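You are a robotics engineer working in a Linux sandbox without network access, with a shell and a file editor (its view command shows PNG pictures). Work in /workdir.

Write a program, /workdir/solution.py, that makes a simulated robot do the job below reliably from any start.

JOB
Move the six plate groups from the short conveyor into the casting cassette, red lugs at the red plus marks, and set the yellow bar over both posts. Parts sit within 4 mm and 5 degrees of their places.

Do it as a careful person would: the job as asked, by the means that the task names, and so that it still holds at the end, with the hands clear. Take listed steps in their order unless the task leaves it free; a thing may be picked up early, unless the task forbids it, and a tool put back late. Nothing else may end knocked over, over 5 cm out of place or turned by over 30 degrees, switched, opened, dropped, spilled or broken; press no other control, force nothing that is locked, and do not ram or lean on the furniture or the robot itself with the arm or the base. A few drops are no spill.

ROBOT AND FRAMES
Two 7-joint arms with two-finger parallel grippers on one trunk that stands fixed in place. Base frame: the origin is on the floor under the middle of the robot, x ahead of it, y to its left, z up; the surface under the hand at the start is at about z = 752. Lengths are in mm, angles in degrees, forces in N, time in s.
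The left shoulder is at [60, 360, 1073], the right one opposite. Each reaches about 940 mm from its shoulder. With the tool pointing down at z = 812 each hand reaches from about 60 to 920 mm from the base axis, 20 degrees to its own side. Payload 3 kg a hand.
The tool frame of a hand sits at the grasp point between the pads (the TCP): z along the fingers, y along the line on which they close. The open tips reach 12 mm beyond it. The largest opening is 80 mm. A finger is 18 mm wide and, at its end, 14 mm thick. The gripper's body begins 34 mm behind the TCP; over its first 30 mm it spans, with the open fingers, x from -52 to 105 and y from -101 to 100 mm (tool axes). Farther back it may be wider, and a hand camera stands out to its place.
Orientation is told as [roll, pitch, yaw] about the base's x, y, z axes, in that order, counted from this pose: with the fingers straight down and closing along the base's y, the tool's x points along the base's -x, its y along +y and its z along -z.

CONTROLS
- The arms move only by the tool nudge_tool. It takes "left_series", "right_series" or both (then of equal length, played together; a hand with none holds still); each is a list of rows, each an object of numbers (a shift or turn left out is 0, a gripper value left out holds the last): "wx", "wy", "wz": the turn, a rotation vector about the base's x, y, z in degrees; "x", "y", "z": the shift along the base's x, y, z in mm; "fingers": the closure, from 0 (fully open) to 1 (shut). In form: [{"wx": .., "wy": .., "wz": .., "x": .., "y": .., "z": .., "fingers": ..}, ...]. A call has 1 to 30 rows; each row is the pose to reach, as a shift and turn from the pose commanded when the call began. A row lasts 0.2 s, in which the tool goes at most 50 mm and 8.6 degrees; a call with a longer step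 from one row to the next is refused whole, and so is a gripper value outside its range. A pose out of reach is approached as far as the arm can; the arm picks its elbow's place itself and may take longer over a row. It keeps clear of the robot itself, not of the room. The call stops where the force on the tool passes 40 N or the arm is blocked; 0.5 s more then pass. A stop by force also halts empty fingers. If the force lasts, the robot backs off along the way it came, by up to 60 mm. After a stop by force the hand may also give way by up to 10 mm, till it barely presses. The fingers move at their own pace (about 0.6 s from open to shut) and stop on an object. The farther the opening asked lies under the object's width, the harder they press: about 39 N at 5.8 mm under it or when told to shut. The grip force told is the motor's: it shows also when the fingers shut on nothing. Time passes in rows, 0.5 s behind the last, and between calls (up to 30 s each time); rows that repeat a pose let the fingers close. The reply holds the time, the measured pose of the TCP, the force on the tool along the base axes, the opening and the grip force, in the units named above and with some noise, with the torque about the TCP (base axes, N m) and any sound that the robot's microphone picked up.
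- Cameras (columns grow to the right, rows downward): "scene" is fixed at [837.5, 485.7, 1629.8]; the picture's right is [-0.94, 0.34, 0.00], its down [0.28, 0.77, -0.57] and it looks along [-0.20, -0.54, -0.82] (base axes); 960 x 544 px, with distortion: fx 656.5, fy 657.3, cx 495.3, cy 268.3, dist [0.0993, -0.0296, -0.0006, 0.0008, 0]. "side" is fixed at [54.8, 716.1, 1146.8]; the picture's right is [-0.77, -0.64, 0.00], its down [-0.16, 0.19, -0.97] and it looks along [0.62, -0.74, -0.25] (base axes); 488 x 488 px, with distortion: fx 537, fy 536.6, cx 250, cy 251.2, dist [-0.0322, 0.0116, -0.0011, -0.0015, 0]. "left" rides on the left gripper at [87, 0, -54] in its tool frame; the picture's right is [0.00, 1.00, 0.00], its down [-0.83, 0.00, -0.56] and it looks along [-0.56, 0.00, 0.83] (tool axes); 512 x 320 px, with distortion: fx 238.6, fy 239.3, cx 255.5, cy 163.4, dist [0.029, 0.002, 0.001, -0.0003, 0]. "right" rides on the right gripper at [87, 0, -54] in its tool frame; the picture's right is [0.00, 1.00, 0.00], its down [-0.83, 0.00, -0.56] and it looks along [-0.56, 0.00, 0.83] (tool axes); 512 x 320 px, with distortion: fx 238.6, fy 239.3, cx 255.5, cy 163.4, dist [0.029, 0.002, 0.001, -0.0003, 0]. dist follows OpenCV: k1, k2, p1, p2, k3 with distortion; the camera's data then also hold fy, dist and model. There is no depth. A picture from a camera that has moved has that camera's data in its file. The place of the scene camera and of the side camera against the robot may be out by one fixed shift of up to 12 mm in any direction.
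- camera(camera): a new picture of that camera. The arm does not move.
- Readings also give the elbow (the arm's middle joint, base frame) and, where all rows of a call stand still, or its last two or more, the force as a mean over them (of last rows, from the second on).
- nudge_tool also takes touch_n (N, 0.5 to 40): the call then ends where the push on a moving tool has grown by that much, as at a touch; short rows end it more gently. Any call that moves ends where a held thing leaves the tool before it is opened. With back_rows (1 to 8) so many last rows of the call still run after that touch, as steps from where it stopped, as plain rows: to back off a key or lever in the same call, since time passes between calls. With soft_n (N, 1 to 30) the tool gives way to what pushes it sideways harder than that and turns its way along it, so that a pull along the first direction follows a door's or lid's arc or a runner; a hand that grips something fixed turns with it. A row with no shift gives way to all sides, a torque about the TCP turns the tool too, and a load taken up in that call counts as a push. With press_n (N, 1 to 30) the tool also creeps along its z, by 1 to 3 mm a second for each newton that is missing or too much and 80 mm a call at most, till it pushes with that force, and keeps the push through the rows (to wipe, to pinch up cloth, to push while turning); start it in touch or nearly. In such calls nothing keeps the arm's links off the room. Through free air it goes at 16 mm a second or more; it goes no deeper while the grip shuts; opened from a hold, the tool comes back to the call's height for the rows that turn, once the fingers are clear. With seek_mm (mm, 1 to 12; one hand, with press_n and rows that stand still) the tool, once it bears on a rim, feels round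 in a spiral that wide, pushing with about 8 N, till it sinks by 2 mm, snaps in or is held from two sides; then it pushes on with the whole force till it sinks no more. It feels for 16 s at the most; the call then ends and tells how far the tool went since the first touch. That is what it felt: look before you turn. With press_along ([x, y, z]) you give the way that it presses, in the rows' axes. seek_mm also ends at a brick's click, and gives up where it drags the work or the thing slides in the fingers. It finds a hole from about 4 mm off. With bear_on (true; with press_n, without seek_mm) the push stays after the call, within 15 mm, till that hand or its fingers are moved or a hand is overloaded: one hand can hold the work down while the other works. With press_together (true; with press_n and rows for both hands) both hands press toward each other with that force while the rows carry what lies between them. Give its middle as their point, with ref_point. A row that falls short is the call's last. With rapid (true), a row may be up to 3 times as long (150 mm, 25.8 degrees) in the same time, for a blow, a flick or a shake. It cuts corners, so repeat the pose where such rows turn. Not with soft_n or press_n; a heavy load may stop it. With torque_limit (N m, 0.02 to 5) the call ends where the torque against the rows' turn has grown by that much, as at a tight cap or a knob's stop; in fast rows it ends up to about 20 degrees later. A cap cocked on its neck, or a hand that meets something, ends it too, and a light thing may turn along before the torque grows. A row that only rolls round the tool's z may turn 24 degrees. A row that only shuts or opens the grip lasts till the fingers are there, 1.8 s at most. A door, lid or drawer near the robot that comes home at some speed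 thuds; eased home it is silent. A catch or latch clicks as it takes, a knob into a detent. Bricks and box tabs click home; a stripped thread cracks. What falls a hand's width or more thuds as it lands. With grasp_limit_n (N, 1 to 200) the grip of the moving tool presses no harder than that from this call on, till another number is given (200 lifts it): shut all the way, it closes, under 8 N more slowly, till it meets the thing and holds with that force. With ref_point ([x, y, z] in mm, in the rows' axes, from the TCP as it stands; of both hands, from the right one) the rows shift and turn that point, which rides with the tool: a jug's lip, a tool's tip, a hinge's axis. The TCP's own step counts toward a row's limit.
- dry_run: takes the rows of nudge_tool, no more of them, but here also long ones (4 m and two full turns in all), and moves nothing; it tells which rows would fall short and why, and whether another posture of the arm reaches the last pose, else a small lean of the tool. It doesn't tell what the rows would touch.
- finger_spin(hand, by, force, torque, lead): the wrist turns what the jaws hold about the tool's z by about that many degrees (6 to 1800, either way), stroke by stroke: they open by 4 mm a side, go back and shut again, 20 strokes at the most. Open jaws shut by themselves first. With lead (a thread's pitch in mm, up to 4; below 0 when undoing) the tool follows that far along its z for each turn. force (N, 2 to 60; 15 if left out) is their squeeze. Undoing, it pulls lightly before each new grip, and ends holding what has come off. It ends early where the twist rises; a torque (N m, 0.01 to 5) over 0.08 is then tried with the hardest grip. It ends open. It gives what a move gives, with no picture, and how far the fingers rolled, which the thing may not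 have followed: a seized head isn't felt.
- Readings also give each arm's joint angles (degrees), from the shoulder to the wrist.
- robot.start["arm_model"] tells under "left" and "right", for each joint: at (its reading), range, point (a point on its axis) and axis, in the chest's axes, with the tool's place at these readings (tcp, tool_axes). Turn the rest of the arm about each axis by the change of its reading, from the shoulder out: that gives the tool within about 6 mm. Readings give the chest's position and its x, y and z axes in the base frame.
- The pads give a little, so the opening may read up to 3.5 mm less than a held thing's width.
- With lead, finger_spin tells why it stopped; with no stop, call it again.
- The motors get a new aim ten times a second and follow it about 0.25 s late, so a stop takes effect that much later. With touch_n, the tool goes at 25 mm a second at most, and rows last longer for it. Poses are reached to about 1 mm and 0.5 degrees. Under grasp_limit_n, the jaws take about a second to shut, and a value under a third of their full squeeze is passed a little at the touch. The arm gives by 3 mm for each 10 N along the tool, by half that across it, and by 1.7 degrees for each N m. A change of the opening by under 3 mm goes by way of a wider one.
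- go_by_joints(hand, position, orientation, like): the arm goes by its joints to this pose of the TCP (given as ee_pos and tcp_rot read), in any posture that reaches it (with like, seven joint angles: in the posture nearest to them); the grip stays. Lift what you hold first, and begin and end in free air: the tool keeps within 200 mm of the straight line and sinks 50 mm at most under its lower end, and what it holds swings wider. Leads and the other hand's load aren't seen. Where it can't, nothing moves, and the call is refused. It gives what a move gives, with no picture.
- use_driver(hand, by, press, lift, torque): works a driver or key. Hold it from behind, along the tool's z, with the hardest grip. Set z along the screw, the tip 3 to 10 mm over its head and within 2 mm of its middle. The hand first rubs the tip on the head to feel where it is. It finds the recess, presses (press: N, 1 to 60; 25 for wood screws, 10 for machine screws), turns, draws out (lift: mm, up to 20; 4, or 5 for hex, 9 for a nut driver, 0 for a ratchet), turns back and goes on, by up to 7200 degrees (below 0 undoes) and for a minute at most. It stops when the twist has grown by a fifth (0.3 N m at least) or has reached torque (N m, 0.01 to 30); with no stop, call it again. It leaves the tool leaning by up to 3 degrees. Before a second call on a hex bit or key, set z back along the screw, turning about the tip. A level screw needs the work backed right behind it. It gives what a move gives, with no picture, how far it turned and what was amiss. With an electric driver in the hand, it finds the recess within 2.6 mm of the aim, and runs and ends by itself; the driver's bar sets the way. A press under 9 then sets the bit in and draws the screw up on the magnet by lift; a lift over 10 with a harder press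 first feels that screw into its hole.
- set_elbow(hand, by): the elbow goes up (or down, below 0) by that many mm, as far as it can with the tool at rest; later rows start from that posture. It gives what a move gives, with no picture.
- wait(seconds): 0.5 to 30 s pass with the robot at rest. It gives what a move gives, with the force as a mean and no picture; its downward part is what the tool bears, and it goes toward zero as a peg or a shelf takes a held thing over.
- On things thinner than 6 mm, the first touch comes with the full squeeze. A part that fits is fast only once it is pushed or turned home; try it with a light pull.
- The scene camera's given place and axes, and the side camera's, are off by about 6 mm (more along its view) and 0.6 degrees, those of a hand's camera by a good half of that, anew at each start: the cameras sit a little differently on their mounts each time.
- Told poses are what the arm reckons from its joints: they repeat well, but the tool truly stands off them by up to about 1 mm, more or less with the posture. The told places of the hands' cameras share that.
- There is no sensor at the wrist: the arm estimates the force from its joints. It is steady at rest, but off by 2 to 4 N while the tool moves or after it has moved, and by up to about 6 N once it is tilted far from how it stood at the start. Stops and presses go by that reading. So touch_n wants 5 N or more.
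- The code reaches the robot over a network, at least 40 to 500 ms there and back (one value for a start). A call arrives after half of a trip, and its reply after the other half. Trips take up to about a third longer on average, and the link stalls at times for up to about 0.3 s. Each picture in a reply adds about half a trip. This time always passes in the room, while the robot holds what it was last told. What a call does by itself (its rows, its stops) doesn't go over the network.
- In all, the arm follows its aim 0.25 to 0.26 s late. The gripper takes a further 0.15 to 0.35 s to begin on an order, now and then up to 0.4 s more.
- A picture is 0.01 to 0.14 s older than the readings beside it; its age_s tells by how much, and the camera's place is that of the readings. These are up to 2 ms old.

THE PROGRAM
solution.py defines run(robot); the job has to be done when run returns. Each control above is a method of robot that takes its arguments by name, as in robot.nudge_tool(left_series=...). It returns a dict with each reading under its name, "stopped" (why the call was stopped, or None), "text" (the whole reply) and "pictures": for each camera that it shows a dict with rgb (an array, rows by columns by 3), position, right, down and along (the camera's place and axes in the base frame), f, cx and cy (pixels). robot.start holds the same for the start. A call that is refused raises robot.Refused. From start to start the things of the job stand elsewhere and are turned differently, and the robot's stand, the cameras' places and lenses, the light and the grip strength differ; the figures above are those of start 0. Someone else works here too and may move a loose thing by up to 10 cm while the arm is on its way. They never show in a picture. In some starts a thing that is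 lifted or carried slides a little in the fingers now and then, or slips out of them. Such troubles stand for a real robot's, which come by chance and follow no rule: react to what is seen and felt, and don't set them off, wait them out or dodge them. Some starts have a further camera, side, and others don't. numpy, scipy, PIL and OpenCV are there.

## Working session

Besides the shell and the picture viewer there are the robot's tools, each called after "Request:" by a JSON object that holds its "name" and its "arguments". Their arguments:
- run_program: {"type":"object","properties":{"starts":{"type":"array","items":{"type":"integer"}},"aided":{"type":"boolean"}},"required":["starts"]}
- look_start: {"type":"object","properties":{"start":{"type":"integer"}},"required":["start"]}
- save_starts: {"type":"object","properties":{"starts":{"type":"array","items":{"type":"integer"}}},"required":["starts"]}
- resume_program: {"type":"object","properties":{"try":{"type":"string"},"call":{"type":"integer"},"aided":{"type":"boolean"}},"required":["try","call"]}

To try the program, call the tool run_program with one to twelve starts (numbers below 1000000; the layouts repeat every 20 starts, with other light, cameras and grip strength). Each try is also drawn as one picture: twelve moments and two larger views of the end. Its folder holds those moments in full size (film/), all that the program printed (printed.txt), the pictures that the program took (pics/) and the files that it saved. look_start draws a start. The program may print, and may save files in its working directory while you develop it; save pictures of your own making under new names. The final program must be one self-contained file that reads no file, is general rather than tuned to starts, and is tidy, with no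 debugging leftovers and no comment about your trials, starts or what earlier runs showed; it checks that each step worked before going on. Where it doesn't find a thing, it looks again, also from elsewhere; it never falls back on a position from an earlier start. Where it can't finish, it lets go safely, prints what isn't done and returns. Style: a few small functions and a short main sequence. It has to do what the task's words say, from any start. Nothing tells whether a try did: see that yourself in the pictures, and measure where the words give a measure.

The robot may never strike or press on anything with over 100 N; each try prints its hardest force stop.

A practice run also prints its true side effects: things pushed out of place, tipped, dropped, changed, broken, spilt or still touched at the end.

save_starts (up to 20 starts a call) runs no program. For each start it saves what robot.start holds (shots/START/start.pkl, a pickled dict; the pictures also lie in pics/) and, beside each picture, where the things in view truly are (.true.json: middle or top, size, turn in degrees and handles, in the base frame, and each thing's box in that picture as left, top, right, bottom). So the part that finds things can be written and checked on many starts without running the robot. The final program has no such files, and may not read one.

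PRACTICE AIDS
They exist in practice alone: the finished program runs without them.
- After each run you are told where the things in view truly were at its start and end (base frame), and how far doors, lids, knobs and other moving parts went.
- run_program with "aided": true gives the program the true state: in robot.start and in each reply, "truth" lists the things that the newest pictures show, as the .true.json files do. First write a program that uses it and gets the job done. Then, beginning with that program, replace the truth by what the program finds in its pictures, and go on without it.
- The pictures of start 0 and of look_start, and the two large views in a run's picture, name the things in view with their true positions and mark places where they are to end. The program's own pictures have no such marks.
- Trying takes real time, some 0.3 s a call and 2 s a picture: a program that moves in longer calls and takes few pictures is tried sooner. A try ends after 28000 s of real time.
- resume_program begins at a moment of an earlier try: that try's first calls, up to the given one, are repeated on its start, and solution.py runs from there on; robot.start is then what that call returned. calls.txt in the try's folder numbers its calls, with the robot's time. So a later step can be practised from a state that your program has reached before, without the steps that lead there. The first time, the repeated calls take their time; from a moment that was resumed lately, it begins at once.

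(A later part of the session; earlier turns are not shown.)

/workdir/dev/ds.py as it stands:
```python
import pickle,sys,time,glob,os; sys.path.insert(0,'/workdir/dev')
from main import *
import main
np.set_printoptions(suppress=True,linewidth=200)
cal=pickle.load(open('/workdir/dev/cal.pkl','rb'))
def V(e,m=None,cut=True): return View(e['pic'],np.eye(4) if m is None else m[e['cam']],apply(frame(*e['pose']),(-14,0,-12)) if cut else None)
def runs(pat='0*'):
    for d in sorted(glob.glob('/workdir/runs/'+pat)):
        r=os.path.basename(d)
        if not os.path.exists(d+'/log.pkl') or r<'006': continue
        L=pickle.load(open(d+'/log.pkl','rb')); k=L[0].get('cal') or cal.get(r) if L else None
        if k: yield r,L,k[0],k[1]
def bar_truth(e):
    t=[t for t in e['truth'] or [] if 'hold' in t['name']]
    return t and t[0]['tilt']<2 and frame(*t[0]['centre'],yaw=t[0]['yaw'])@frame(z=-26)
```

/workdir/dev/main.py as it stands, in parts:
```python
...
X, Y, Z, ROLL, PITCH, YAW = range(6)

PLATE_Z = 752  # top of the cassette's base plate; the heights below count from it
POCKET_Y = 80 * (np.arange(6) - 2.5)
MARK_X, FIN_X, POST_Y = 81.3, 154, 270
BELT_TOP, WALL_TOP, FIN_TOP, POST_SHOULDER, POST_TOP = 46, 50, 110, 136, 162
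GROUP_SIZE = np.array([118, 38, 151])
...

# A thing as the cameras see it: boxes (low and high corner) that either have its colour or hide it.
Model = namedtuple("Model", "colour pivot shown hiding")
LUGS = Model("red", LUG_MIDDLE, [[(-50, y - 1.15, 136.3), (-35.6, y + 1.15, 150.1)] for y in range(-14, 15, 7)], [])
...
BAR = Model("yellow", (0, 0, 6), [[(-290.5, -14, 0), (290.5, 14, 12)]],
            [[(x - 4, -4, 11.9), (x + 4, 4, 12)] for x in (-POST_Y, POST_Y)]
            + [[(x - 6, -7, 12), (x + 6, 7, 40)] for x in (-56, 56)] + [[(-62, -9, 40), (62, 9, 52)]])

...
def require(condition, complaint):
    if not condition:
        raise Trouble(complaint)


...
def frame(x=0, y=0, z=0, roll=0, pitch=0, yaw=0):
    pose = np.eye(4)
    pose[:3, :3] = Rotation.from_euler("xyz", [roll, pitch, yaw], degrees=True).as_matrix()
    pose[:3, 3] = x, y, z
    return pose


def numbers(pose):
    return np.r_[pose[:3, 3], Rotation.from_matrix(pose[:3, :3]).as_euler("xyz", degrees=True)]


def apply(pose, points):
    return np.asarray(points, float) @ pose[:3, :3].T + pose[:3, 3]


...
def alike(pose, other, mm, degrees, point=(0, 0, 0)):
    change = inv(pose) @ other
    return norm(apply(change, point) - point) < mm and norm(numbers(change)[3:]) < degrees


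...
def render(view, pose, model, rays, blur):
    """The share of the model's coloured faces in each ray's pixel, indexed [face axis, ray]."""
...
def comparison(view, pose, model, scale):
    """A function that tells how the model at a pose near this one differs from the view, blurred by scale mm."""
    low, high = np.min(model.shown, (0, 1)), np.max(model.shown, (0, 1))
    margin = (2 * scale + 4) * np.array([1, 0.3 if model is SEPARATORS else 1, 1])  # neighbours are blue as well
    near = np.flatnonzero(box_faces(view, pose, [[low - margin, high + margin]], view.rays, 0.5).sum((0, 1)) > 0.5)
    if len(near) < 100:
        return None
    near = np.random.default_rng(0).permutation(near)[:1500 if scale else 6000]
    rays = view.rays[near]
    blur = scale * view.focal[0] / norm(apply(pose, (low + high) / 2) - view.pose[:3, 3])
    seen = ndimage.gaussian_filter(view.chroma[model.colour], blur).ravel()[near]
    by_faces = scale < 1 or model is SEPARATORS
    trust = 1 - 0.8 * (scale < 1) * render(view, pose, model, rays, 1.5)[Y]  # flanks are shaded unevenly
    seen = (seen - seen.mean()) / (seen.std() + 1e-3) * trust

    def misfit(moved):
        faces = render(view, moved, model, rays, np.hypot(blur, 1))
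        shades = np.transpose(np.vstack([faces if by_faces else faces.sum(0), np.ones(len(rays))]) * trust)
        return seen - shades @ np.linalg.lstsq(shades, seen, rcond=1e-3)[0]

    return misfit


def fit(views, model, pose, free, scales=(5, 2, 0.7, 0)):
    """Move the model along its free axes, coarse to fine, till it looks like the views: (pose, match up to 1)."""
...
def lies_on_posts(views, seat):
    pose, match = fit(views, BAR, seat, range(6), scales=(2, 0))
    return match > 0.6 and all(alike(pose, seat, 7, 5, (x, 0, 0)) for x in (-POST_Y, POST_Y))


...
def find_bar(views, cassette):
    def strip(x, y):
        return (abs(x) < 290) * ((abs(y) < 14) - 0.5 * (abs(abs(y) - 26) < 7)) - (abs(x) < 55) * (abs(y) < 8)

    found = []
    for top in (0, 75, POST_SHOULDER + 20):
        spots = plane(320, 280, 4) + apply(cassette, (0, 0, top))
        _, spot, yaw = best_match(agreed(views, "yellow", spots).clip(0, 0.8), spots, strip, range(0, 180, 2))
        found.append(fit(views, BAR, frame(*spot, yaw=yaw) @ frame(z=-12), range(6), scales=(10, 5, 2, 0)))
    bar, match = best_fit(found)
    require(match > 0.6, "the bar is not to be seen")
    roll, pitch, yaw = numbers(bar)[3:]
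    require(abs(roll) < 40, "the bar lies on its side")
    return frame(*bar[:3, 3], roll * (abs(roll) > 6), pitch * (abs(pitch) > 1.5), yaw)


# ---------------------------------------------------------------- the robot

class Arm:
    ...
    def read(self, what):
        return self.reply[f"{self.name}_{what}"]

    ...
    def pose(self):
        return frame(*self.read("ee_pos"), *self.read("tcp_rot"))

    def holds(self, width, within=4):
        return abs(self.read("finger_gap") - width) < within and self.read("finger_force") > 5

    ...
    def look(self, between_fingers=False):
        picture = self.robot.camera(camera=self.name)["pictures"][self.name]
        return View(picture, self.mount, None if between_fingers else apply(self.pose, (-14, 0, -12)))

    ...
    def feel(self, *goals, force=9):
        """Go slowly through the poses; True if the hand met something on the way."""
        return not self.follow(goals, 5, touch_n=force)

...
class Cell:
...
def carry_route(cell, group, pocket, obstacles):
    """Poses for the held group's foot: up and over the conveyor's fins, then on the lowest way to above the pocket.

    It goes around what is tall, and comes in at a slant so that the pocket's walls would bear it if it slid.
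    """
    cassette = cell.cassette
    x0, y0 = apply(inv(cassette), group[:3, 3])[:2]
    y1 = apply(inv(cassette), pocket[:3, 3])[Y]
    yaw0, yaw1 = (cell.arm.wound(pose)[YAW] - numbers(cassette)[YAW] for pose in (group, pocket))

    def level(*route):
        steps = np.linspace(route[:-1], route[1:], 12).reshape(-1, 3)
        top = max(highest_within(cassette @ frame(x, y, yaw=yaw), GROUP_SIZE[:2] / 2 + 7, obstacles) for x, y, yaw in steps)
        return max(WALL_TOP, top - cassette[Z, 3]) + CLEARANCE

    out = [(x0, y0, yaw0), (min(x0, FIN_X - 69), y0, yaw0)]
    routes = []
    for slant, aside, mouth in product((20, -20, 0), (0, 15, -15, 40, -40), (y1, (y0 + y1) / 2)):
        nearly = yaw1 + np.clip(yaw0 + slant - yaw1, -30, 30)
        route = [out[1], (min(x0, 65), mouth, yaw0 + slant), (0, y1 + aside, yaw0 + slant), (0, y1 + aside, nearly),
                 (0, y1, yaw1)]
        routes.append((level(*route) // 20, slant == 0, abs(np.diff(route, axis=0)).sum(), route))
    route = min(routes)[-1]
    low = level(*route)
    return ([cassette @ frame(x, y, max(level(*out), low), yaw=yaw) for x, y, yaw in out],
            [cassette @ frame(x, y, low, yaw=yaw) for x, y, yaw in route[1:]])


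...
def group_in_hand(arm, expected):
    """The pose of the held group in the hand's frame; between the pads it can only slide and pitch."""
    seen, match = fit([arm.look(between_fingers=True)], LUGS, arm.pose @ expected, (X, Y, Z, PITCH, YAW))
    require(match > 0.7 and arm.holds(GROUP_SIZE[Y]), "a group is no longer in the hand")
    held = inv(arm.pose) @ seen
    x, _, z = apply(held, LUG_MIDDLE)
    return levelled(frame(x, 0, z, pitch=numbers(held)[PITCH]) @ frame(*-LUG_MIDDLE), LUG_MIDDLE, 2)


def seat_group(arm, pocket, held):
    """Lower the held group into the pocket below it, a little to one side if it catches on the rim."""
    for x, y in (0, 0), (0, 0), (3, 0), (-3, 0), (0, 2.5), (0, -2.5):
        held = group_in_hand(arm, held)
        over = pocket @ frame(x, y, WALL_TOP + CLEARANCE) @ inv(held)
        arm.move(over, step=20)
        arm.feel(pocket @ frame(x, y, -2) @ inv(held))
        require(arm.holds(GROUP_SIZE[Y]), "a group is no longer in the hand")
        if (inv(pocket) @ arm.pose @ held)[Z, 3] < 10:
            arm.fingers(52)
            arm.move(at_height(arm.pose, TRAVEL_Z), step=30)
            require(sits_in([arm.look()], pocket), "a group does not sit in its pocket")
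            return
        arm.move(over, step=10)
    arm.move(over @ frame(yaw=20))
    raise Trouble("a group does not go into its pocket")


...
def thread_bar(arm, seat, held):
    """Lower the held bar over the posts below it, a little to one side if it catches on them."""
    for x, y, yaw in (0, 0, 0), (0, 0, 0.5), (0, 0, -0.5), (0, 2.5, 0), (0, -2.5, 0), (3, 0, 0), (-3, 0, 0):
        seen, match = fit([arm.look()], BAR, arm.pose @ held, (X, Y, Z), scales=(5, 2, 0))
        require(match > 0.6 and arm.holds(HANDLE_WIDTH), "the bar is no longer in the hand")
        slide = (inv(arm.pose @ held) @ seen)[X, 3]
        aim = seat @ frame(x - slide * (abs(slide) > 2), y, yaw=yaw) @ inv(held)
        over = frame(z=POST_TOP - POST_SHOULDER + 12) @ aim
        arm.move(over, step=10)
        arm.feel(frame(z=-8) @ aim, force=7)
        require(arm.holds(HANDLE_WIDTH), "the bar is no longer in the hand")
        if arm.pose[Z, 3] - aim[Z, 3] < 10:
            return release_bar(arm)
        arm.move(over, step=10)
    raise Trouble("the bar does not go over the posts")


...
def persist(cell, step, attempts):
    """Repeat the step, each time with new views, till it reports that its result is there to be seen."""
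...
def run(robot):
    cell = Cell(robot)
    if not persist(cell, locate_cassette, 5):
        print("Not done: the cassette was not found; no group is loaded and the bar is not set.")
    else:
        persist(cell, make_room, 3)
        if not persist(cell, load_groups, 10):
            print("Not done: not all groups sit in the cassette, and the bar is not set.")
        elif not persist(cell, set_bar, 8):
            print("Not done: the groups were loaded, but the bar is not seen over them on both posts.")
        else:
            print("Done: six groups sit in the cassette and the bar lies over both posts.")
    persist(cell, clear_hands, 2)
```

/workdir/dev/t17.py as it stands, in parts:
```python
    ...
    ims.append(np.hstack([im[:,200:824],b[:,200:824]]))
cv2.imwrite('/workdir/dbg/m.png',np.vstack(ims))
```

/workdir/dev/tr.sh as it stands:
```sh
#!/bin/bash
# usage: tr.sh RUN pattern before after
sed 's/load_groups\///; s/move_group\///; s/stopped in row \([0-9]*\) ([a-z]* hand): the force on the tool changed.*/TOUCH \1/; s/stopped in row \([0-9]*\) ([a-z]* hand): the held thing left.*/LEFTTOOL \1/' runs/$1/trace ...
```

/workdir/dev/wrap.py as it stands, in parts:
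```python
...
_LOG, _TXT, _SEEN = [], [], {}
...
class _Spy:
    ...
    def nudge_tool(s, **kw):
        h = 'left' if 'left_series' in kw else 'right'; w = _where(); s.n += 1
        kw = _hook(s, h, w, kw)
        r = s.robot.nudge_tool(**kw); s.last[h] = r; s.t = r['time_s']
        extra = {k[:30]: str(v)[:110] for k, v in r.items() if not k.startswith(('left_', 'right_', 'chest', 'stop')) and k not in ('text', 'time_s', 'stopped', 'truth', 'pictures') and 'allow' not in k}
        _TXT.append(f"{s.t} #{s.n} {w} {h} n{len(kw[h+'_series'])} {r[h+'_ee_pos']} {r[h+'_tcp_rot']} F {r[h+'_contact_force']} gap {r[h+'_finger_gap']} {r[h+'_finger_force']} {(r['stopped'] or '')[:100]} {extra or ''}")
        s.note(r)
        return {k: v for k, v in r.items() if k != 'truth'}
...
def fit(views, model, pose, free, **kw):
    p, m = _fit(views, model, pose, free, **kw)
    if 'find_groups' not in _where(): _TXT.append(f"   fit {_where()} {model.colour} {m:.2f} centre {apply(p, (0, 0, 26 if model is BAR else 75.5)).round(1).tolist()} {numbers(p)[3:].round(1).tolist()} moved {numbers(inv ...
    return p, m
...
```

```bash
cd /workdir; for p in 'group_in_hand/fit' 'seat_group/sits_in/fit' 'confirm_bar/fit' 'thread_bar/fit'; do echo $p; grep -h "$p" runs/01[12]*/trace.txt | awk '{print $4}' | sort -n | head -12 | xargs; done; grep -h 'group pick_group' runs/012*/trace.txt | awk '{print $3}' | sort -n | head | xargs; echo overview; for r in runs/012*; do grep 'group find_groups' $r/trace.txt | awk '{print $3}' | sort -n | head -5 | xargs; done; grep -h 'sits_in/fit' runs/012*/trace.txt | grep -v seat_group | awk '$4>0.5{print $4}' | sort -n | head -30 | xargs;  grep -h 'thread_bar [lr].* n13' runs/012*/trace.txt | awk '{print $8}' | xargs
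```

```text
group_in_hand/fit
0.75 0.75 0.75 0.76 0.76 0.79 0.80 0.80 0.80 0.82 0.82 0.83
seat_group/sits_in/fit
0.95 0.95 0.95 0.95 0.95 0.95 0.95 0.95 0.95 0.96 0.96 0.96
confirm_bar/fit
0.74 0.89 0.90 0.90 0.91 0.91 0.92 0.92 0.92 0.92 0.92 0.92
thread_bar/fit
0.92 0.93 0.93 0.94 0.94 0.94 0.94 0.94 0.95 0.95 0.95 0.95

overview








0.51 0.51 0.51 0.51 0.53 0.53 0.53 0.75 0.75 0.76 0.76 0.77 0.77 0.78 0.78 0.79 0.80 0.82 0.82 0.83 0.84 0.85 0.86 0.86 0.88 0.88 0.89 0.90 0.91 0.92
931.7] 933.7] 933.1] 931.4] 931.7] 929.2] 930.0] 930.5] 934.2] 929.6] 930.1] 932.0] 933.7] 935.0] 934.8] 938.1]
```

```bash
cd /workdir/dev; python - <<'E'
s=open('main.py').read()
def rep(a,b):
    global s
    assert s.count(a)==1,(s.count(a),a); s=s.replace(a,b)
rep('''    seen = (seen - seen.mean()) / (seen.std() + 1e-3) * trust

    def misfit(moved):
        faces = render(view, moved, model, rays, np.hypot(blur, 1))
        shades = np.transpose(np.vstack([faces if by_faces else faces.sum(0), np.ones(len(rays))]) * trust)
''','''    seen = (seen - seen.mean()) / (seen.std() + 1e-3) * trust
    along = rays @ (inv(view.pose) @ pose)[:3, X] / norm(rays, axis=1)
    glare = np.cos(np.outer([1, 2, 3, 4] if model is BAR else [], np.pi * (along - along.min()) / np.ptp(along)))

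    def misfit(moved):
        faces = render(view, moved, model, rays, np.hypot(blur, 1))
        whole = faces.sum(0)
        shades = np.transpose(np.vstack([faces if by_faces else whole, glare * whole, np.ones(len(rays))]) * trust)
''')
rep('''    return match > 0.6 and all(alike(pose, seat, 7, 5, (x, 0, 0)) for x in (-POST_Y, POST_Y))
''','''    holes = [(-POST_Y, 0, 0), (POST_Y, 0, 0)]
    misses = abs(apply(inv(seat) @ pose, holes) - holes)
    return match > 0.6 and (misses < (5, 5, (POST_TOP - POST_SHOULDER) / 2)).all()
''')
rep('''    require(match > 0.6, "the bar is not to be seen")
    roll, pitch, yaw = numbers(bar)[3:]
    require(abs(roll) < 40, "the bar lies on its side")
''','''    require(match > 0.6, "the bar is not to be seen")
    roll, pitch, yaw = numbers(bar)[3:]
    flat, flat_match = fit(views, BAR, frame(*bar[:2, 3], TABLE_Z, yaw=yaw), (X, Y, YAW), scales=(5, 2, 0))
    if flat_match > match - 0.03:
        return flat
    require(abs(roll) < 40, "the bar lies on its side")
''')
rep('''PLATE_Z = 752  # top of the cassette's base plate; the heights below count from it
''','''TABLE_Z = 740
PLATE_Z = 752  # top of the cassette's base plate; the heights below count from it
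''')
rep('''require(match > 0.7 and arm.holds(GROUP_SIZE[Y])''','''require(match > 0.6 and arm.holds(GROUP_SIZE[Y])''')
rep('''        slide = (inv(arm.pose @ held) @ seen)[X, 3]
        aim = seat @ frame(x - slide * (abs(slide) > 2), y, yaw=yaw) @ inv(held)
''','''        slide, _, rise = (inv(arm.pose @ held) @ seen)[:3, 3]
        aim = seat @ frame(x - slide * (abs(slide) > 2), y, -rise, yaw=yaw) @ inv(held)
''')
rep("arm.feel(frame(z=-8) @ aim, force=7)","arm.feel(frame(z=-5) @ aim, force=7)")
rep("if arm.pose[Z, 3] - aim[Z, 3] < 10:","if arm.pose[Z, 3] - aim[Z, 3] < 7:")
open('main.py','w').write(s)
E
cat > t24.py <<'E'
from ds import *
import main
_f=main.fit; rec=[]
def spy(v,mod,p,free,**k):
    r=_f(v,mod,p,free,**k); rec.append(r); return r
main.fit=spy
n=0
for r,L,c,m in runs('01[12]*'):
    k=0; seat=c@frame(z=POST_SHOULDER,yaw=90)
    for i,e in enumerate(L):
        tags=[x['tag'] for x in L[i:i+4]]
        if e['tag'].endswith('thread_bar') or e['tag'].endswith('confirm_bar'):
            n+=1; T=bar_truth(e)
            if n%2!=int(sys.argv[1]) or np.ndim(T)!=2: continue
            th=e['tag'].endswith('thread_bar')
            p,s=_f([V(e,m)],BAR,T@frame(3,-2,2*th,yaw=1-th),(X,Y,Z) if th else (X,Y,YAW),**(dict(scales=(5,2,0)) if th else {}))
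            print('thread' if th else 'confirm',r[2:],i,f'{s:.2f}',numbers(inv(T)@p)[[0,1,2,5]].round(1))
        if e['tag'] in('set_bar','make_room') and tags==[e['tag']]*4 and (L[i-1]['tag']!=e['tag'] or r=='012_start16'  and i%4==1):
            es=L[i:i+4]; T=[b for x in es if np.ndim(b:=bar_truth(x))==2]
            if not T: continue
            T=T[0]; seated=T[2,3]>850; n+=1
            if n%2!=int(sys.argv[1]): continue
            views=[V(x,m) for x in es]; rec.clear()
            if seated:
                ok=lies_on_posts(views,seat); p,s=rec[0]; H=[(-270,0,0),(270,0,0)]
                print('seat',r[2:],i,ok,f'{s:.2f}',abs(apply(inv(seat)@p,H)-H).max(0).round(1))
            else:
                b=find_bar(views,c); e=numbers(inv(T)@b); e[5]=(e[5]+90)%180-90
                print('table',r[2:],i,[round(x[1],2).item() for x in rec],e[[0,1,2,5]].round(1))
E
for k in 0 1; do OMP_NUM_THREADS=1 python t24.py $k > /tmp/o$k.txt 2>&1 & done; wait; cat /tmp/o[01].txt | sort | sed 's/_start/_/' > /tmp/all.txt; grep -v '^confirm\|^thread' /tmp/all.txt; grep '^confirm' /tmp/all.txt | sort -k4,4n | head -5; grep '^thread' /tmp/all.txt | cut -d' ' -f4- | xargs -d'\n' -n4
```

```text
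seat 1_12 44 True 0.94 [0.6 1.5 2.4]
seat 1_2 50 True 0.95 [1.1 1.3 2.8]
seat 1_4 40 True 0.95 [0.7 0.4 3.5]
seat 1_9 50 True 0.92 [0.6 1.1 2.8]
seat 2_11 51 True 0.89 [1.2 1.3 4.3]
seat 2_13 40 True 0.94 [0.7 1.7 3.4]
seat 2_14 41 True 0.94 [0.1 1.5 3.8]
seat 2_15 40 True 0.92 [0.8 0.3 6.7]
seat 2_15 46 True 0.93 [1.6 2.4 0.8]
seat 2_15 52 True 0.92 [0.4 1.2 1.4]
seat 2_15 58 True 0.92 [0.1 0.8 3.1]
seat 2_15 64 True 0.92 [1.2 0.8 5. ]
seat 2_15 70 True 0.92 [0.7 1.7 0.6]
seat 2_15 76 True 0.92 [0.2 1.  1.1]
seat 2_16 41 True 0.89 [0.8 0.3 5.2]
seat 2_16 45 True 0.91 [0.4 0.8 3.5]
seat 2_16 49 True 0.89 [0.5 0.3 6.2]
seat 2_16 53 True 0.91 [0.5 1.  4.4]
seat 2_16 57 True 0.90 [1.1 0.5 5.8]
seat 2_16 61 True 0.91 [0.2 1.5 2. ]
seat 2_16 65 True 0.89 [0.6 0.4 5.8]
seat 2_17 41 True 0.94 [0.8 0.4 1.5]
seat 2_18 48 True 0.94 [0.8 1.  2.9]
seat 2_5 40 True 0.88 [ 0.1  0.4 11.7]
seat 2_5 46 True 0.90 [0.6 1.2 4.8]
table 1_11 10 [0.88, 0.88, 0.78, 0.87] [-2.2 -0.3  0.   0.3]
table 1_12 10 [0.97, 0.97, 0.96, 0.97] [-1.9  0.6  0.  -0.5]
table 1_2 10 [0.95, 0.95, 0.94, 0.95] [-0.2  0.1  0.  -0.3]
table 1_2 44 [0.94, 0.94, 0.83, 0.94] [-0.3  0.2  0.   0.2]
table 1_4 10 [0.97, 0.97, 0.97, 0.96] [-0.3  0.1  0.   0.2]
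table 1_9 10 [0.97, 0.97, 0.93, 0.97] [-0.9 -0.3  0.  -0. ]
table 2_11 10 [0.89, 0.89, 0.79, 0.88] [-2.   0.1  0.   0.3]
table 2_11 39 [0.93, 0.93, 0.56, 0.93] [-2.   0.1  0.   0.3]
table 2_11 45 [0.9, 0.9, 0.75, 0.9] [-1.3  0.4  0.   0.1]
table 2_13 10 [0.97, 0.97, 0.93, 0.97] [-0.5 -1.2  0.   0.4]
table 2_14 10 [0.96, 0.96, 0.87, 0.95] [0.3 0.3 0.  0.3]
table 2_15 10 [0.94, 0.94, 0.9, 0.94] [-0.3 -1.3  0.  -0.6]
table 2_16 10 [0.9, 0.89, 0.86, 0.9] [ 0.3  0.9  0.  -0.3]
table 2_17 10 [0.97, 0.97, 0.93, 0.97] [-0.1 -0.7  0.   0.8]
table 2_18 10 [0.98, 0.98, 0.98, 0.98] [ 0.9  0.4  0.  -0.4]
table 2_5 10 [0.96, 0.96, 0.93, 0.96] [ 0.9 -1.   0.   0.3]
confirm 2_16 15 0.92 [0.3 0.5 0.  0.2]
confirm 1_11 14 0.94 [-0.1 -0.1  0.   0.2]
confirm 1_4 38 0.94 [ 0.2  0.3  0.  -0.5]
confirm 2_11 38 0.94 [-0.4 -1.2  0.  -0.8]
confirm 2_11 49 0.94 [ 0.1 -0.4  0.  -0. ]
0.95 [-13.4  -1.1   1.1   0. ] 0.97 [-0.1 -1.2  0.8  0. ] 0.94 [-4.6 -0.4  2.8  0. ] 0.94 [-2.  -1.5  0.6  0. ]
0.97 [-0.2 -1.6  0.9  0. ] 0.96 [0.3 0.4 1.6 0. ] 0.95 [-4.1 -0.7  1.7  0. ] 0.97 [-0.2 -1.2  1.6  0. ]
0.96 [-0.9 -1.6  1.9  0. ] 0.95 [-0.1  0.6  1.6  0. ] 0.95 [-3.1  0.1  2.8  0. ] 0.93 [6.  0.7 0.4 0. ]
0.95 [-13.3   0.4   1.9   0. ] 0.95 [-11.1   0.2   2.    0. ]
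```

```bash
cd /workdir/dev; python - <<'E'
s=open('main.py').read()
def rep(a,b):
    global s
    assert s.count(a)==1,(s.count(a),a); s=s.replace(a,b)
rep('''# A thing as the cameras see it: boxes (low and high corner) that either have its colour or hide it.
Model = namedtuple("Model", "colour pivot shown hiding")''','''# A thing as the cameras see it: boxes (low and high corner) that either have its colour or hide it, and the
# number of waves by which glare may vary that colour along its length.
Model = namedtuple("Model", "colour pivot shown hiding glare", defaults=[0])''')
rep("+ [[(-62, -9, 40), (62, 9, 52)]])","+ [[(-62, -9, 40), (62, 9, 52)]], glare=4)")
rep("np.outer([1, 2, 3, 4] if model is BAR else [], np.pi","np.outer(np.arange(model.glare) + 1, np.pi")
open('main.py','w').write(s)
E
cat > t25.py <<'E'
from ds import *
ims=[]
for r,L,c,m in runs('01[12]*'):
    for i,e in enumerate(L):
        T=bar_truth(e) if e['tag'].endswith('thread_bar') else None
        if np.ndim(T)!=2: continue
        if abs((numbers(T)[5]-e['pose'][5]+180)%360-180)>90: T=T@frame(yaw=180)
        out=[]
        for g,cut in ((0,1),(0,0),(2,0)):
          for dx in (-6,6):
            p,s=fit([V(e,m,cut)],BAR._replace(glare=g),T@frame(dx,-1,2),(X,Y,Z),scales=(5,2,0)); d=numbers(inv(T)@p)
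            out.append(f'{s:.2f} {d[0]:5.1f} {d[2]:4.1f}|')
        print(r[2:].replace('start',''),i,*out); ims.append(e['pic']['rgb'][:,106:406,::-1])
cv2.imwrite('/workdir/dbg/m.png',np.hstack(ims[:14:3]))
E
python t25.py
```

```text
1_12 43 0.93   0.6  0.8| 0.93   0.5  0.7| 0.93   0.7  0.7| 0.94   0.5  0.6| 0.95   1.7  0.9| 0.95   1.5  1.0|
1_2 49 0.95  -0.6  0.5| 0.95  -0.6  0.6| 0.95  -0.6  0.5| 0.95  -0.5  0.7| 0.97   0.2  0.6| 0.96  -0.2  0.8|
1_4 39 0.94  -0.1  2.4| 0.94  -0.1  2.5| 0.95  -0.0  2.3| 0.95  -0.0  2.4| 0.96   0.3  2.6| 0.96   0.4  2.7|
1_9 49 0.93   0.5  0.5| 0.93   0.5  0.4| 0.94   0.5  0.5| 0.94   0.5  0.6| 0.95   0.9  0.8| 0.95   0.9  0.6|
2_11 50 0.95  -0.2  0.7| 0.95  -0.1  0.8| 0.96  -0.2  0.7| 0.96  -0.1  0.9| 0.97   0.4  1.0| 0.97   0.4  1.0|
2_13 39 0.95   0.1  1.5| 0.96   0.2  1.5| 0.95   0.3  1.5| 0.96   0.3  1.5| 0.96   0.4  1.6| 0.96   0.4  1.6|
2_14 40 0.94   0.5  1.5| 0.94   0.6  1.4| 0.94   0.7  1.4| 0.95   0.5  1.3| 0.96   0.9  1.4| 0.96   1.2  1.4|
2_15 39 0.95  -0.5  1.4| 0.95  -0.4  1.4| 0.95  -0.7  1.3| 0.96  -0.3  1.3| 0.97   0.1  1.6| 0.97   0.1  1.6|
2_15 69 0.95   0.1  1.6| 0.95   0.1  1.5| 0.95   0.0  1.6| 0.95   0.0  1.7| 0.97   0.9  1.9| 0.97   1.1  1.9|
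2_16 40 0.94  -0.8  1.3| 0.94  -0.8  1.3| 0.95  -0.8  1.4| 0.94  -0.7  1.4| 0.96  -0.7  1.5| 0.96  -0.6  1.5|
2_17 40 0.95   2.3  2.5| 0.94   2.2  2.5| 0.95   2.3  2.3| 0.95   2.3  2.4| 0.96   2.5  2.7| 0.96   2.6  2.7|
2_18 47 0.94   0.6 -0.1| 0.93   0.7  0.0| 0.94   0.4 -0.1| 0.93   0.7 -0.0| 0.94   0.6  0.1| 0.94   0.8  0.0|
2_5 39 0.93   0.9  1.4| 0.93   0.8  1.3| 0.93   1.1  1.5| 0.93   1.1  1.4| 0.95   1.3  1.6| 0.95   1.2  1.6|
2_5 45 0.93   1.1  1.5| 0.93   1.1  1.5| 0.94   1.1  1.5| 0.94   1.1  1.4| 0.94   4.0  1.8| 0.95   2.1  1.7|
```

View /workdir/dbg/m.png

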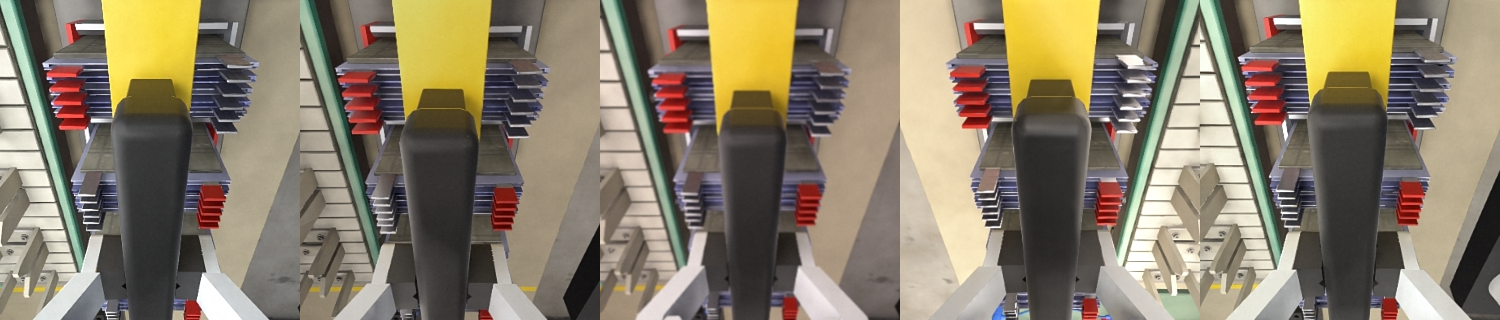

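```bash
cd /workdir/dev; grep '^confirm' /tmp/all.txt | cut -d'[' -f2 | tr -d ']' | awk '{for(i=1;i<=4;i++){a=$i<0?-$i:$i; if(a>m[i])m[i]=a}} END{print NR,m[1],m[2],m[3],m[4]}'; python - <<'E'
s=open('main.py').read()
def rep(a,b):
    global s
    assert s.count(a)==1,(s.count(a),a); s=s.replace(a,b)
rep("fit([arm.look()], BAR, arm.pose @ held, (X, Y, Z), scales=(5, 2, 0))","fit([arm.look()], BAR._replace(glare=0), arm.pose @ held, (X, Y, Z), scales=(5, 2, 0))")
open('main.py','w').write(s)
E
sed -i "s/26 if model is BAR else/26 if model.colour == 'yellow' else/" wrap.py
cd ..; cat dev/main.py dev/wrap.py > solution.py; dev/tr.sh 012_start11 'move_group.*(TOUCH|LEFT)' 1 8 | cut -c1-175; grep -c 'move_group [lr].*force on the tool changed' runs/012*/trace.txt | xargs
```

```text
50 1.4 1.3  0.8
runs/012_start11/trace.txt:0 runs/012_start13/trace.txt:0 runs/012_start14/trace.txt:1 runs/012_start15/trace.txt:0 runs/012_start16/trace.txt:0 runs/012_start17/trace.txt:1 runs/012_start18/trace.txt:0 runs/012_start5/trace.txt:0
```

Request:
{"name": "run_program", "arguments": {"starts": [19,21,23,26,27,28], "aided": true}}

```text
start 19: the program ran to its end; ended at 467 s after 173 calls; force stops 0; side effects: none; picture: runs/013_start19/film.png
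truly, at the start (base frame, mm): red-tipped plate group middle [665.0, 200.0, 873.0], turned 0.0 degrees; red-tipped plate group middle [665.0, 100.0, 873.0], turned 0.0 degrees; red-tipped plate group middle [665.0, 0.0, 873.0], turned 0.0 degrees; red-tipped plate group middle [665.0, -100.0, 873.0], turned 0.0 degrees; red-tipped plate group middle [665.0, -200.0, 873.0], turned 0.0 degrees; red-tipped plate group middle [665.0, -300.0, 873.0], turned 0.0 degrees; hold-down bar middle [338.0, -23.0, 766.0], turned -91.0 degrees; cell link middle [475.0, 445.0, 751.0], turned 0.0 degrees; leaflet middle [870.0, -47.0, 1073.0], turned -90.0 degrees; cell link middle [475.0, 495.0, 751.0], turned 0.0 degrees; motorcycle battery cover middle [595.0, 545.0, 753.0], turned -90.0 degrees; cell link middle [475.0, 545.0, 751.0], turned 0.0 degrees
truly, at the end (base frame, mm): red-tipped plate group middle [474.0, 149.0, 827.0], turned 0.0 degrees; red-tipped plate group middle [476.0, 69.0, 827.0], turned 180.0 degrees; red-tipped plate group middle [476.0, -10.0, 827.0], turned 0.0 degrees; red-tipped plate group middle [475.0, -90.0, 827.0], turned 180.0 degrees; red-tipped plate group middle [476.0, -170.0, 827.0], turned 0.0 degrees; red-tipped plate group middle [475.0, -249.0, 827.0], turned 180.0 degrees; hold-down bar middle [475.0, -50.0, 914.0], turned -90.0 degrees; push-in vent plug middle [380.0, 583.0, 758.0], turned -90.0 degrees; blue connector middle [355.0, -570.0, 756.0], turned 0.0 degrees; cell link middle [475.0, 495.0, 751.0], turned 0.0 degrees; cell link middle [475.0, 545.0, 751.0], turned 0.0 degrees; red connector middle [345.0, -625.0, 756.0], turned 0.0 degrees; blue lead middle [490.0, -572.0, 749.0]; cell link middle [475.0, 445.0,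 751.0], turned 0.0 degrees; cell link middle [475.0, 595.0, 751.0], turned 0.0 degrees
Done: six groups sit in the cassette and the bar lies over both posts.
cpu 47 pictures 44

start 21: the program ran to its end; ended at 510 s after 173 calls; force stops 0; side effects: none; picture: runs/013_start21/film.png
truly, at the start (base frame, mm): red-tipped plate group middle [665.0, 100.0, 873.0], turned 0.0 degrees; red-tipped plate group middle [665.0, 0.0, 873.0], turned 0.0 degrees; red-tipped plate group middle [665.0, -100.0, 873.0], turned 0.0 degrees; red-tipped plate group middle [663.0, -199.0, 873.0], turned 0.0 degrees; red-tipped plate group middle [665.0, -300.0, 873.0], turned 0.0 degrees; red-tipped plate group middle [665.0, -400.0, 873.0], turned 0.0 degrees; hold-down bar middle [346.0, -185.0, 766.0], turned -88.0 degrees; motorcycle battery case middle [515.0, 720.0, 797.0], turned -90.0 degrees; push-in vent plug middle [380.0, 483.0, 758.0], turned -90.0 degrees; cell link middle [475.0, 545.0, 751.0], turned 0.0 degrees; cell link middle [475.0, 495.0, 751.0], turned 0.0 degrees; cell link middle [475.0, 445.0, 751.0], turned 0.0 degrees; leaflet middle [879.0, -142.0, 1073.0], turned -90.0 degrees; cell link middle [475.0, 395.0, 751.0], turned 0.0 degrees
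truly, at the end (base frame, mm): red-tipped plate group middle [475.0, 51.0, 827.0], turned 1.0 degrees; red-tipped plate group middle [475.0, -29.0, 827.0], turned -179.0 degrees; red-tipped plate group middle [474.0, -109.0, 827.0], turned 0.0 degrees; red-tipped plate group middle [476.0, -189.0, 827.0], turned -180.0 degrees; red-tipped plate group middle [475.0, -270.0, 827.0], turned 1.0 degrees; red-tipped plate group middle [476.0, -350.0, 827.0], turned 180.0 degrees; hold-down bar middle [475.0, -150.0, 914.0], turned -90.0 degrees; push-in vent plug middle [380.0, 483.0, 758.0], turned -90.0 degrees; cell link middle [475.0, 545.0, 751.0], turned 0.0 degrees; cell link middle [475.0, 495.0, 751.0], turned 0.0 degrees; cell link middle [475.0, 445.0, 751.0], turned 0.0 degrees
Done: six groups sit in the cassette and the bar lies over both posts.
cpu 47 pictures 44

start 23: the program ran to its end; ended at 504 s after 180 calls; force stops 0; side effects: none; picture: runs/013_start23/film.png
truly, at the start (base frame, mm): red-tipped plate group middle [665.0, 150.0, 873.0], turned 0.0 degrees; red-tipped plate group middle [665.0, 50.0, 873.0], turned 0.0 degrees; red-tipped plate group middle [665.0, -50.0, 873.0], turned 0.0 degrees; red-tipped plate group middle [665.0, -150.0, 873.0], turned 0.0 degrees; red-tipped plate group middle [665.0, -250.0, 873.0], turned 0.0 degrees; red-tipped plate group middle [665.0, -350.0, 873.0], turned 0.0 degrees; hold-down bar middle [327.0, -141.0, 766.0], turned -90.0 degrees; leaflet middle [869.0, -109.0, 1073.0], turned -90.0 degrees; cell link middle [475.0, 395.0, 751.0], turned 0.0 degrees
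truly, at the end (base frame, mm): red-tipped plate group middle [475.0, 100.0, 827.0], turned 0.0 degrees; red-tipped plate group middle [475.0, 20.0, 827.0], turned 180.0 degrees; red-tipped plate group middle [476.0, -61.0, 827.0], turned 0.0 degrees; red-tipped plate group middle [476.0, -139.0, 827.0], turned -180.0 degrees; red-tipped plate group middle [476.0, -221.0, 827.0], turned 0.0 degrees; red-tipped plate group middle [475.0, -300.0, 827.0], turned -180.0 degrees; hold-down bar middle [475.0, -100.0, 914.0], turned -90.0 degrees; push-in vent plug middle [380.0, 533.0, 758.0], turned -90.0 degrees; blue connector middle [355.0, -620.0, 756.0], turned 0.0 degrees; cell link middle [475.0, 495.0, 751.0], turned 0.0 degrees; cell link middle [475.0, 545.0, 751.0], turned 0.0 degrees; cell link middle [475.0, 445.0, 751.0], turned 0.0 degrees; cell link middle [475.0, 595.0, 751.0], turned 0.0 degrees
Looking again: a group is no longer in the hand
Done: six groups sit in the cassette and the bar lies over both posts.
cpu 75 pictures 47

start 26: the program ran to its end; ended at 523 s after 174 calls; force stops 1, the hardest at 40 N; side effects: none; picture: runs/013_start26/film.png
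truly, at the start (base frame, mm): red-tipped plate group middle [615.0, 250.0, 873.0], turned 0.0 degrees; red-tipped plate group middle [615.0, 150.0, 873.0], turned 0.0 degrees; red-tipped plate group middle [615.0, 50.0, 873.0], turned 0.0 degrees; red-tipped plate group middle [615.0, -50.0, 873.0], turned 0.0 degrees; red-tipped plate group middle [615.0, -150.0, 873.0], turned 0.0 degrees; red-tipped plate group middle [615.0, -250.0, 873.0], turned 0.0 degrees; hold-down bar middle [283.0, 41.0, 766.0], turned -86.0 degrees; leaflet middle [821.0, 9.0, 1073.0], turned -91.0 degrees; cell link middle [425.0, 495.0, 751.0], turned 0.0 degrees; blue connector middle [575.0, -520.0, 756.0], turned 180.0 degrees; cell link middle [425.0, 545.0, 751.0], turned 0.0 degrees
truly, at the end (base frame, mm): red-tipped plate group middle [425.0, 200.0, 827.0], turned 0.0 degrees; red-tipped plate group middle [426.0, 121.0, 827.0], turned 180.0 degrees; red-tipped plate group middle [426.0, 41.0, 827.0], turned 0.0 degrees; red-tipped plate group middle [425.0, -39.0, 827.0], turned -180.0 degrees; red-tipped plate group middle [425.0, -120.0, 827.0], turned 0.0 degrees; red-tipped plate group middle [424.0, -200.0, 827.0], turned -180.0 degrees; hold-down bar middle [425.0, 0.0, 914.0], turned -90.0 degrees; cell link middle [425.0, 495.0, 751.0], turned 0.0 degrees; cell link middle [425.0, 545.0, 751.0], turned 0.0 degrees; blue connector middle [305.0, -520.0, 756.0], turned 0.0 degrees; blue lead middle [440.0, -522.0, 749.0]; red lead middle [430.0, -577.0, 749.0]; cell link middle [425.0, 595.0, 751.0], turned 0.0 degrees; red connector middle [295.0, -575.0, 756.0], turned 0.0 degrees; push-in vent plug middle [330.0, 632.0, 758.0], turned -90.0 degrees; cell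 link middle [425.0, 645.0, 751.0], turned 0.0 degrees
Done: six groups sit in the cassette and the bar lies over both posts.
cpu 52 pictures 44

start 27: the program ran to its end; ended at 476 s after 173 calls; force stops 0; side effects: none; picture: runs/013_start27/film.png
truly, at the start (base frame, mm): red-tipped plate group middle [665.0, 200.0, 873.0], turned 0.0 degrees; red-tipped plate group middle [665.0, 100.0, 873.0], turned 0.0 degrees; red-tipped plate group middle [665.0, 0.0, 873.0], turned 0.0 degrees; red-tipped plate group middle [665.0, -100.0, 873.0], turned 0.0 degrees; red-tipped plate group middle [665.0, -200.0, 873.0], turned 0.0 degrees; red-tipped plate group middle [665.0, -300.0, 873.0], turned 0.0 degrees; hold-down bar middle [325.0, -136.0, 766.0], turned -91.0 degrees; leaflet middle [876.0, -50.0, 1073.0], turned -90.0 degrees
truly, at the end (base frame, mm): red-tipped plate group middle [474.0, 150.0, 827.0], turned 0.0 degrees; red-tipped plate group middle [474.0, 71.0, 827.0], turned 180.0 degrees; red-tipped plate group middle [475.0, -10.0, 827.0], turned 0.0 degrees; red-tipped plate group middle [476.0, -90.0, 827.0], turned -180.0 degrees; red-tipped plate group middle [475.0, -171.0, 827.0], turned 0.0 degrees; red-tipped plate group middle [476.0, -251.0, 827.0], turned -180.0 degrees; hold-down bar middle [475.0, -51.0, 914.0], turned -90.0 degrees; push-in vent plug middle [380.0, 582.0, 758.0], turned -90.0 degrees; blue connector middle [355.0, -570.0, 756.0], turned 0.0 degrees; cell link middle [475.0, 545.0, 751.0], turned 0.0 degrees; cell link middle [475.0, 495.0, 751.0], turned 0.0 degrees; red connector middle [345.0, -625.0, 756.0], turned 0.0 degrees; cell link middle [475.0, 595.0, 751.0], turned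 0.0 degrees; blue lead middle [490.0, -572.0, 749.0]; cell link middle [475.0, 445.0, 751.0], turned 0.0 degrees
Done: six groups sit in the cassette and the bar lies over both posts.
cpu 49 pictures 44

start 28: the program ran to its end; ended at 488 s after 173 calls; force stops 0; side effects: none; picture: runs/013_start28/film.png
truly, at the start (base frame, mm): red-tipped plate group middle [665.0, 200.0, 873.0], turned 0.0 degrees; red-tipped plate group middle [665.0, 100.0, 873.0], turned 0.0 degrees; red-tipped plate group middle [665.0, 0.0, 873.0], turned 0.0 degrees; red-tipped plate group middle [665.0, -100.0, 873.0], turned 0.0 degrees; red-tipped plate group middle [665.0, -200.0, 873.0], turned 0.0 degrees; red-tipped plate group middle [665.0, -300.0, 873.0], turned 0.0 degrees; hold-down bar middle [321.0, -49.0, 766.0], turned -86.0 degrees; leaflet middle [882.0, -61.0, 1073.0], turned -90.0 degrees; cell link middle [475.0, 445.0, 751.0], turned 0.0 degrees; cell link middle [475.0, 495.0, 751.0], turned 0.0 degrees; motorcycle battery cover middle [595.0, 545.0, 753.0], turned -90.0 degrees; cell link middle [475.0, 545.0, 751.0], turned 0.0 degrees
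truly, at the end (base frame, mm): red-tipped plate group middle [475.0, 151.0, 827.0], turned 0.0 degrees; red-tipped plate group middle [476.0, 70.0, 827.0], turned -180.0 degrees; red-tipped plate group middle [475.0, -9.0, 827.0], turned 0.0 degrees; red-tipped plate group middle [476.0, -89.0, 827.0], turned 180.0 degrees; red-tipped plate group middle [474.0, -169.0, 827.0], turned 0.0 degrees; red-tipped plate group middle [476.0, -250.0, 827.0], turned -180.0 degrees; hold-down bar middle [474.0, -51.0, 914.0], turned -90.0 degrees; push-in vent plug middle [380.0, 582.0, 758.0], turned -90.0 degrees; blue connector middle [355.0, -570.0, 756.0], turned 0.0 degrees; cell link middle [475.0, 545.0, 751.0], turned 0.0 degrees; cell link middle [475.0, 495.0, 751.0], turned 0.0 degrees; red connector middle [345.0, -625.0, 756.0], turned 0.0 degrees; cell link middle [475.0, 595.0, 751.0], turned 0.0 degrees; cell link middle [475.0, 445.0, 751.0], turned 0.0 degrees; blue lead middle [490.0, -572.0, 749.0]
Done: six groups sit in the cassette and the bar lies over both posts.
cpu 49 pictures 44
```

```bash
cd /workdir; dev/tr.sh 012_start14 'move_group [lr].*TOUCH' 1 12 | cut -c1-165; echo; dev/tr.sh 012_start17 'move_group [lr].*TOUCH' 0 9 | cut -c1-165; echo; dev/tr.sh 013_start23 '^[0-9.]* #[0-9]*  (right|left) n3' 4 2 | cut -c1-165; echo; dev/tr.sh 013_start26 'stopped' 2 2 | cut -c1-175;  grep -c 'move_group [lr].*force on the tool changed' runs/013*/trace.txt | xargs
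```

```text
      truth ('red-', (578.0, -190.0, 883.0), 20.0, 0)
164.7 #54 move_group right n27 [575.9, -190.3, 932.5] [-0.1, -0.1, 73.8] F [0.8, 1.3, 0.6] gap 39.8 0.0 TOUCH 11
      truth ('red-', (577.0, -187.0, 877.0), 75.0, 0)
166.1 #55 move_group right n4 [576.0, -190.4, 932.4] [0.0, -0.2, 73.9] F [2.2, 0.7, 2.0] gap 38.3 33.0  
      truth ('red-', (577.0, -187.0, 878.0), 75.0, 0)
166.1 #56 picture 17 group_in_hand
   fit group_in_hand/fit red 0.97 centre [576.6, -186.5, 877.9] [0.0, -0.5, 75.3] moved [4.1, 0.6, -8.0, 0.0, -0.3, 1.4]
   route [[2, -36, 57, 74], [2, -36, 57, 74], [2, -40, 57, 94], [0, -40, 57, 94], [0, -40, 57, 150], [0, -40, 57, 180]]
169.1 #57 move_group right n10 [575.9, -190.5, 934.9] [0.1, 0.1, 73.8] F [0.0, 1.4, -11.8] gap 37.9 33.1  
      truth ('red-', (576.0, -187.0, 880.0), 74.0, 1)
174.5 #58 move_group right n24 [578.4, -189.4, 942.0] [0.2, 0.2, 179.6] F [0.2, 1.0, -11.4] gap 37.9 32.8  
      truth ('red-', (575.0, -190.0, 887.0), 180.0, 1)
174.5 #59 picture 18 seat_group/group_in_hand
      truth ('red-', (576.0, -190.0, 887.0), 180.0, 1)

269.1 #88 move_group left n28 [574.3, 120.3, 932.8] [-0.2, -0.3, -145.7] F [-0.7, -0.1, -0.9] gap 41.8 0.0 TOUCH 22
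      truth ('red-', (573.0, 121.0, 877.0), -146.0, 0)
270.7 #89 move_group left n4 [574.2, 120.5, 932.5] [-0.2, -0.3, -145.8] F [-1.3, 1.0, 1.3] gap 38.0 28.4  
      truth ('red-', (573.0, 120.0, 878.0), -146.0, 0)
270.7 #90 picture 23 group_in_hand
   fit group_in_hand/fit red 0.96 centre [571.7, 119.7, 878.5] [-0.2, -0.2, -145.5] moved [2.1, -0.6, -7.6, 0.0, 0.1, 0.3]
   route [[-3, 119, 57, -146], [-3, 119, 57, -146], [-3, 119, 57, -166], [0, 120, 57, -166], [0, 120, 57, -166], [0, 120, 57, -180]]
274.0 #91 move_group left n10 [573.1, 120.2, 934.1] [-0.3, 0.1, -145.7] F [-2.4, 0.9, -13.6] gap 38.0 29.0  
      truth ('red-', (573.0, 120.0, 879.0), -146.0, 0)
277.9 #92 move_group left n16 [576.2, 120.7, 942.3] [0.1, -0.2, -179.6] F [-0.6, -0.9, -10.8] gap 38.0 29.0  

299.4 #106 seat_group left n4 [475.6, 99.9, 937.0] [-0.1, -0.1, -0.2] F [0.8, 1.0, -12.5] gap 38.0 37.2  
      truth ('red-', (475.0, 100.0, 884.0), 0.0, 0)
301.6 #107 seat_group left n15 [476.5, 100.3, 909.7] [-0.1, -0.1, 0.4] F [0.6, 0.2, -0.4] gap 37.6 0.1 TOUCH 8
      truth ('red-', (475.0, 100.0, 827.0), 0.0, 0)
302.9 #108  left n3 [475.5, 100.8, 909.5] [-0.1, -0.1, 0.4] F [2.6, 0.4, 1.2] gap 0.0 28.3  
305.3 #109  left n9 [475.3, 100.5, 1051.8] [-0.1, -0.1, 0.4] F [-2.4, -0.9, -1.4] gap 0.0 28.7  
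308.3 #110 load_groups left n12 [511.5, 101.0, 1172.1] [0.3, 8.1, -0.2] F [0.5, -0.2, -0.2] gap 0.0 28.9  

293.3 #91 seat_group right n4 [424.1, -199.3, 936.6] [0.3, 0.1, -180.0] F [0.1, 0.9, -11.7] gap 38.1 26.4  
      truth ('red-', (424.0, -200.0, 884.0), -180.0, 0)
297.1 #92 seat_group right n15 [424.6, -200.0, 880.4] [0.2, 0.3, 179.8] F [-2.9, -0.6, -3.2] gap 38.1 27.0 stopped in row 15 (right hand): the force on the tool passed its lim
      truth ('red-', (424.0, -200.0, 828.0), -180.0, 0)
299.2 #93 seat_group right n4 [424.7, -200.5, 880.1] [0.2, 0.3, 179.9] F [-0.3, 0.1, 1.3] gap 52.0 0.1  
runs/013_start19/trace.txt:0 runs/013_start21/trace.txt:0 runs/013_start23/trace.txt:0 runs/013_start26/trace.txt:0 runs/013_start27/trace.txt:0 runs/013_start28/trace.txt:0
```

```bash
cd /workdir/dev; python - <<'E'
s=open('main.py').read()
def rep(a,b):
    global s
    assert s.count(a)==1,(s.count(a),a); s=s.replace(a,b)
rep('''    return ([cassette @ frame(x, y, max(level(*out), low), yaw=yaw) for x, y, yaw in out],
            [cassette @ frame(x, y, low, yaw=yaw) for x, y, yaw in route[1:]])
''','''    over_fins = [cassette @ frame(x, y, max(level(*out), low), yaw=yaw) for x, y, yaw in out]
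    across = [cassette @ frame(x, y, low, yaw=yaw) for x, y, yaw in route[1:]]
    return over_fins + [frame(z=15) @ across[0]], across
''')
rep('''        arm.feel(pocket @ frame(x, y, -2) @ inv(held))
''','''        arm.feel(*(pocket @ frame(x, y, z) @ inv(held) for z in (3, -2)))
''')
rep("persist(cell, load_groups, 10)","persist(cell, load_groups, 14)")
open('main.py','w').write(s)
w=open('wrap.py').read()
w=w.replace("r = s.robot.nudge_tool(**kw); s.last[h] = r;","r = dict(s.robot.nudge_tool(**kw)); s.last[h] = r\n        if s.count.pop('fake', 0): r['stopped'] = 'DROP by the wrapper'\n       ")
open('wrap.py','w').write(w)
E
sed -n 18,24p wrap.py | cut -c1-140
cat > hook_out.py <<'E'

def _hook(s, h, w, kw):
    rows = kw[h + '_series']
    if not w.endswith('move_group') or 'touch_n' in kw or 'fingers' in rows[0]: return kw
    c = _LOG[0]['cal'][0]; p0 = np.array(s.last[h][h + '_ee_pos']); P = apply(inv(c), p0 + [[r['x'], r['y'], r['z']] for r in rows])
    key = round(P[0, 1] / 100 + 0.5)
    if P[0, 0] < 150 or key in s.count: return kw
    s.count[key] = 1
    rng = s.count.setdefault('rng', np.random.default_rng(int(abs(s.start['left_ee_pos'][0]) * 10)))
    k = int(rng.choice(np.flatnonzero((P[:, 0] < 140) & (np.arange(len(P)) < len(P) - 2))))
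    rows = [dict(r) for r in rows[:k + 3]]; rows += [dict(rows[-1]) for _ in range(2)]
    rows[k]['fingers'] = 1 - 46 / 80; rows[k + 3]['fingers'] = 1
    _TXT.append(f'   DROP at {P[k].round()}'); s.count['fake'] = 1
    return {h + '_series': rows}
E
cd ..; cat dev/main.py dev/wrap.py dev/hook_out.py > solution.py; python -c "import ast;ast.parse(open('solution.py').read())"
```

```text
            if key not in _SEEN: _SEEN[key] = 1; _TXT.append('      truth ' + str(key))
    def nudge_tool(s, **kw):
        h = 'left' if 'left_series' in kw else 'right'; w = _where(); s.n += 1
        kw = _hook(s, h, w, kw)
        r = dict(s.robot.nudge_tool(**kw)); s.last[h] = r
        if s.count.pop('fake', 0): r['stopped'] = 'DROP by the wrapper'
        s.t = r['time_s']
```

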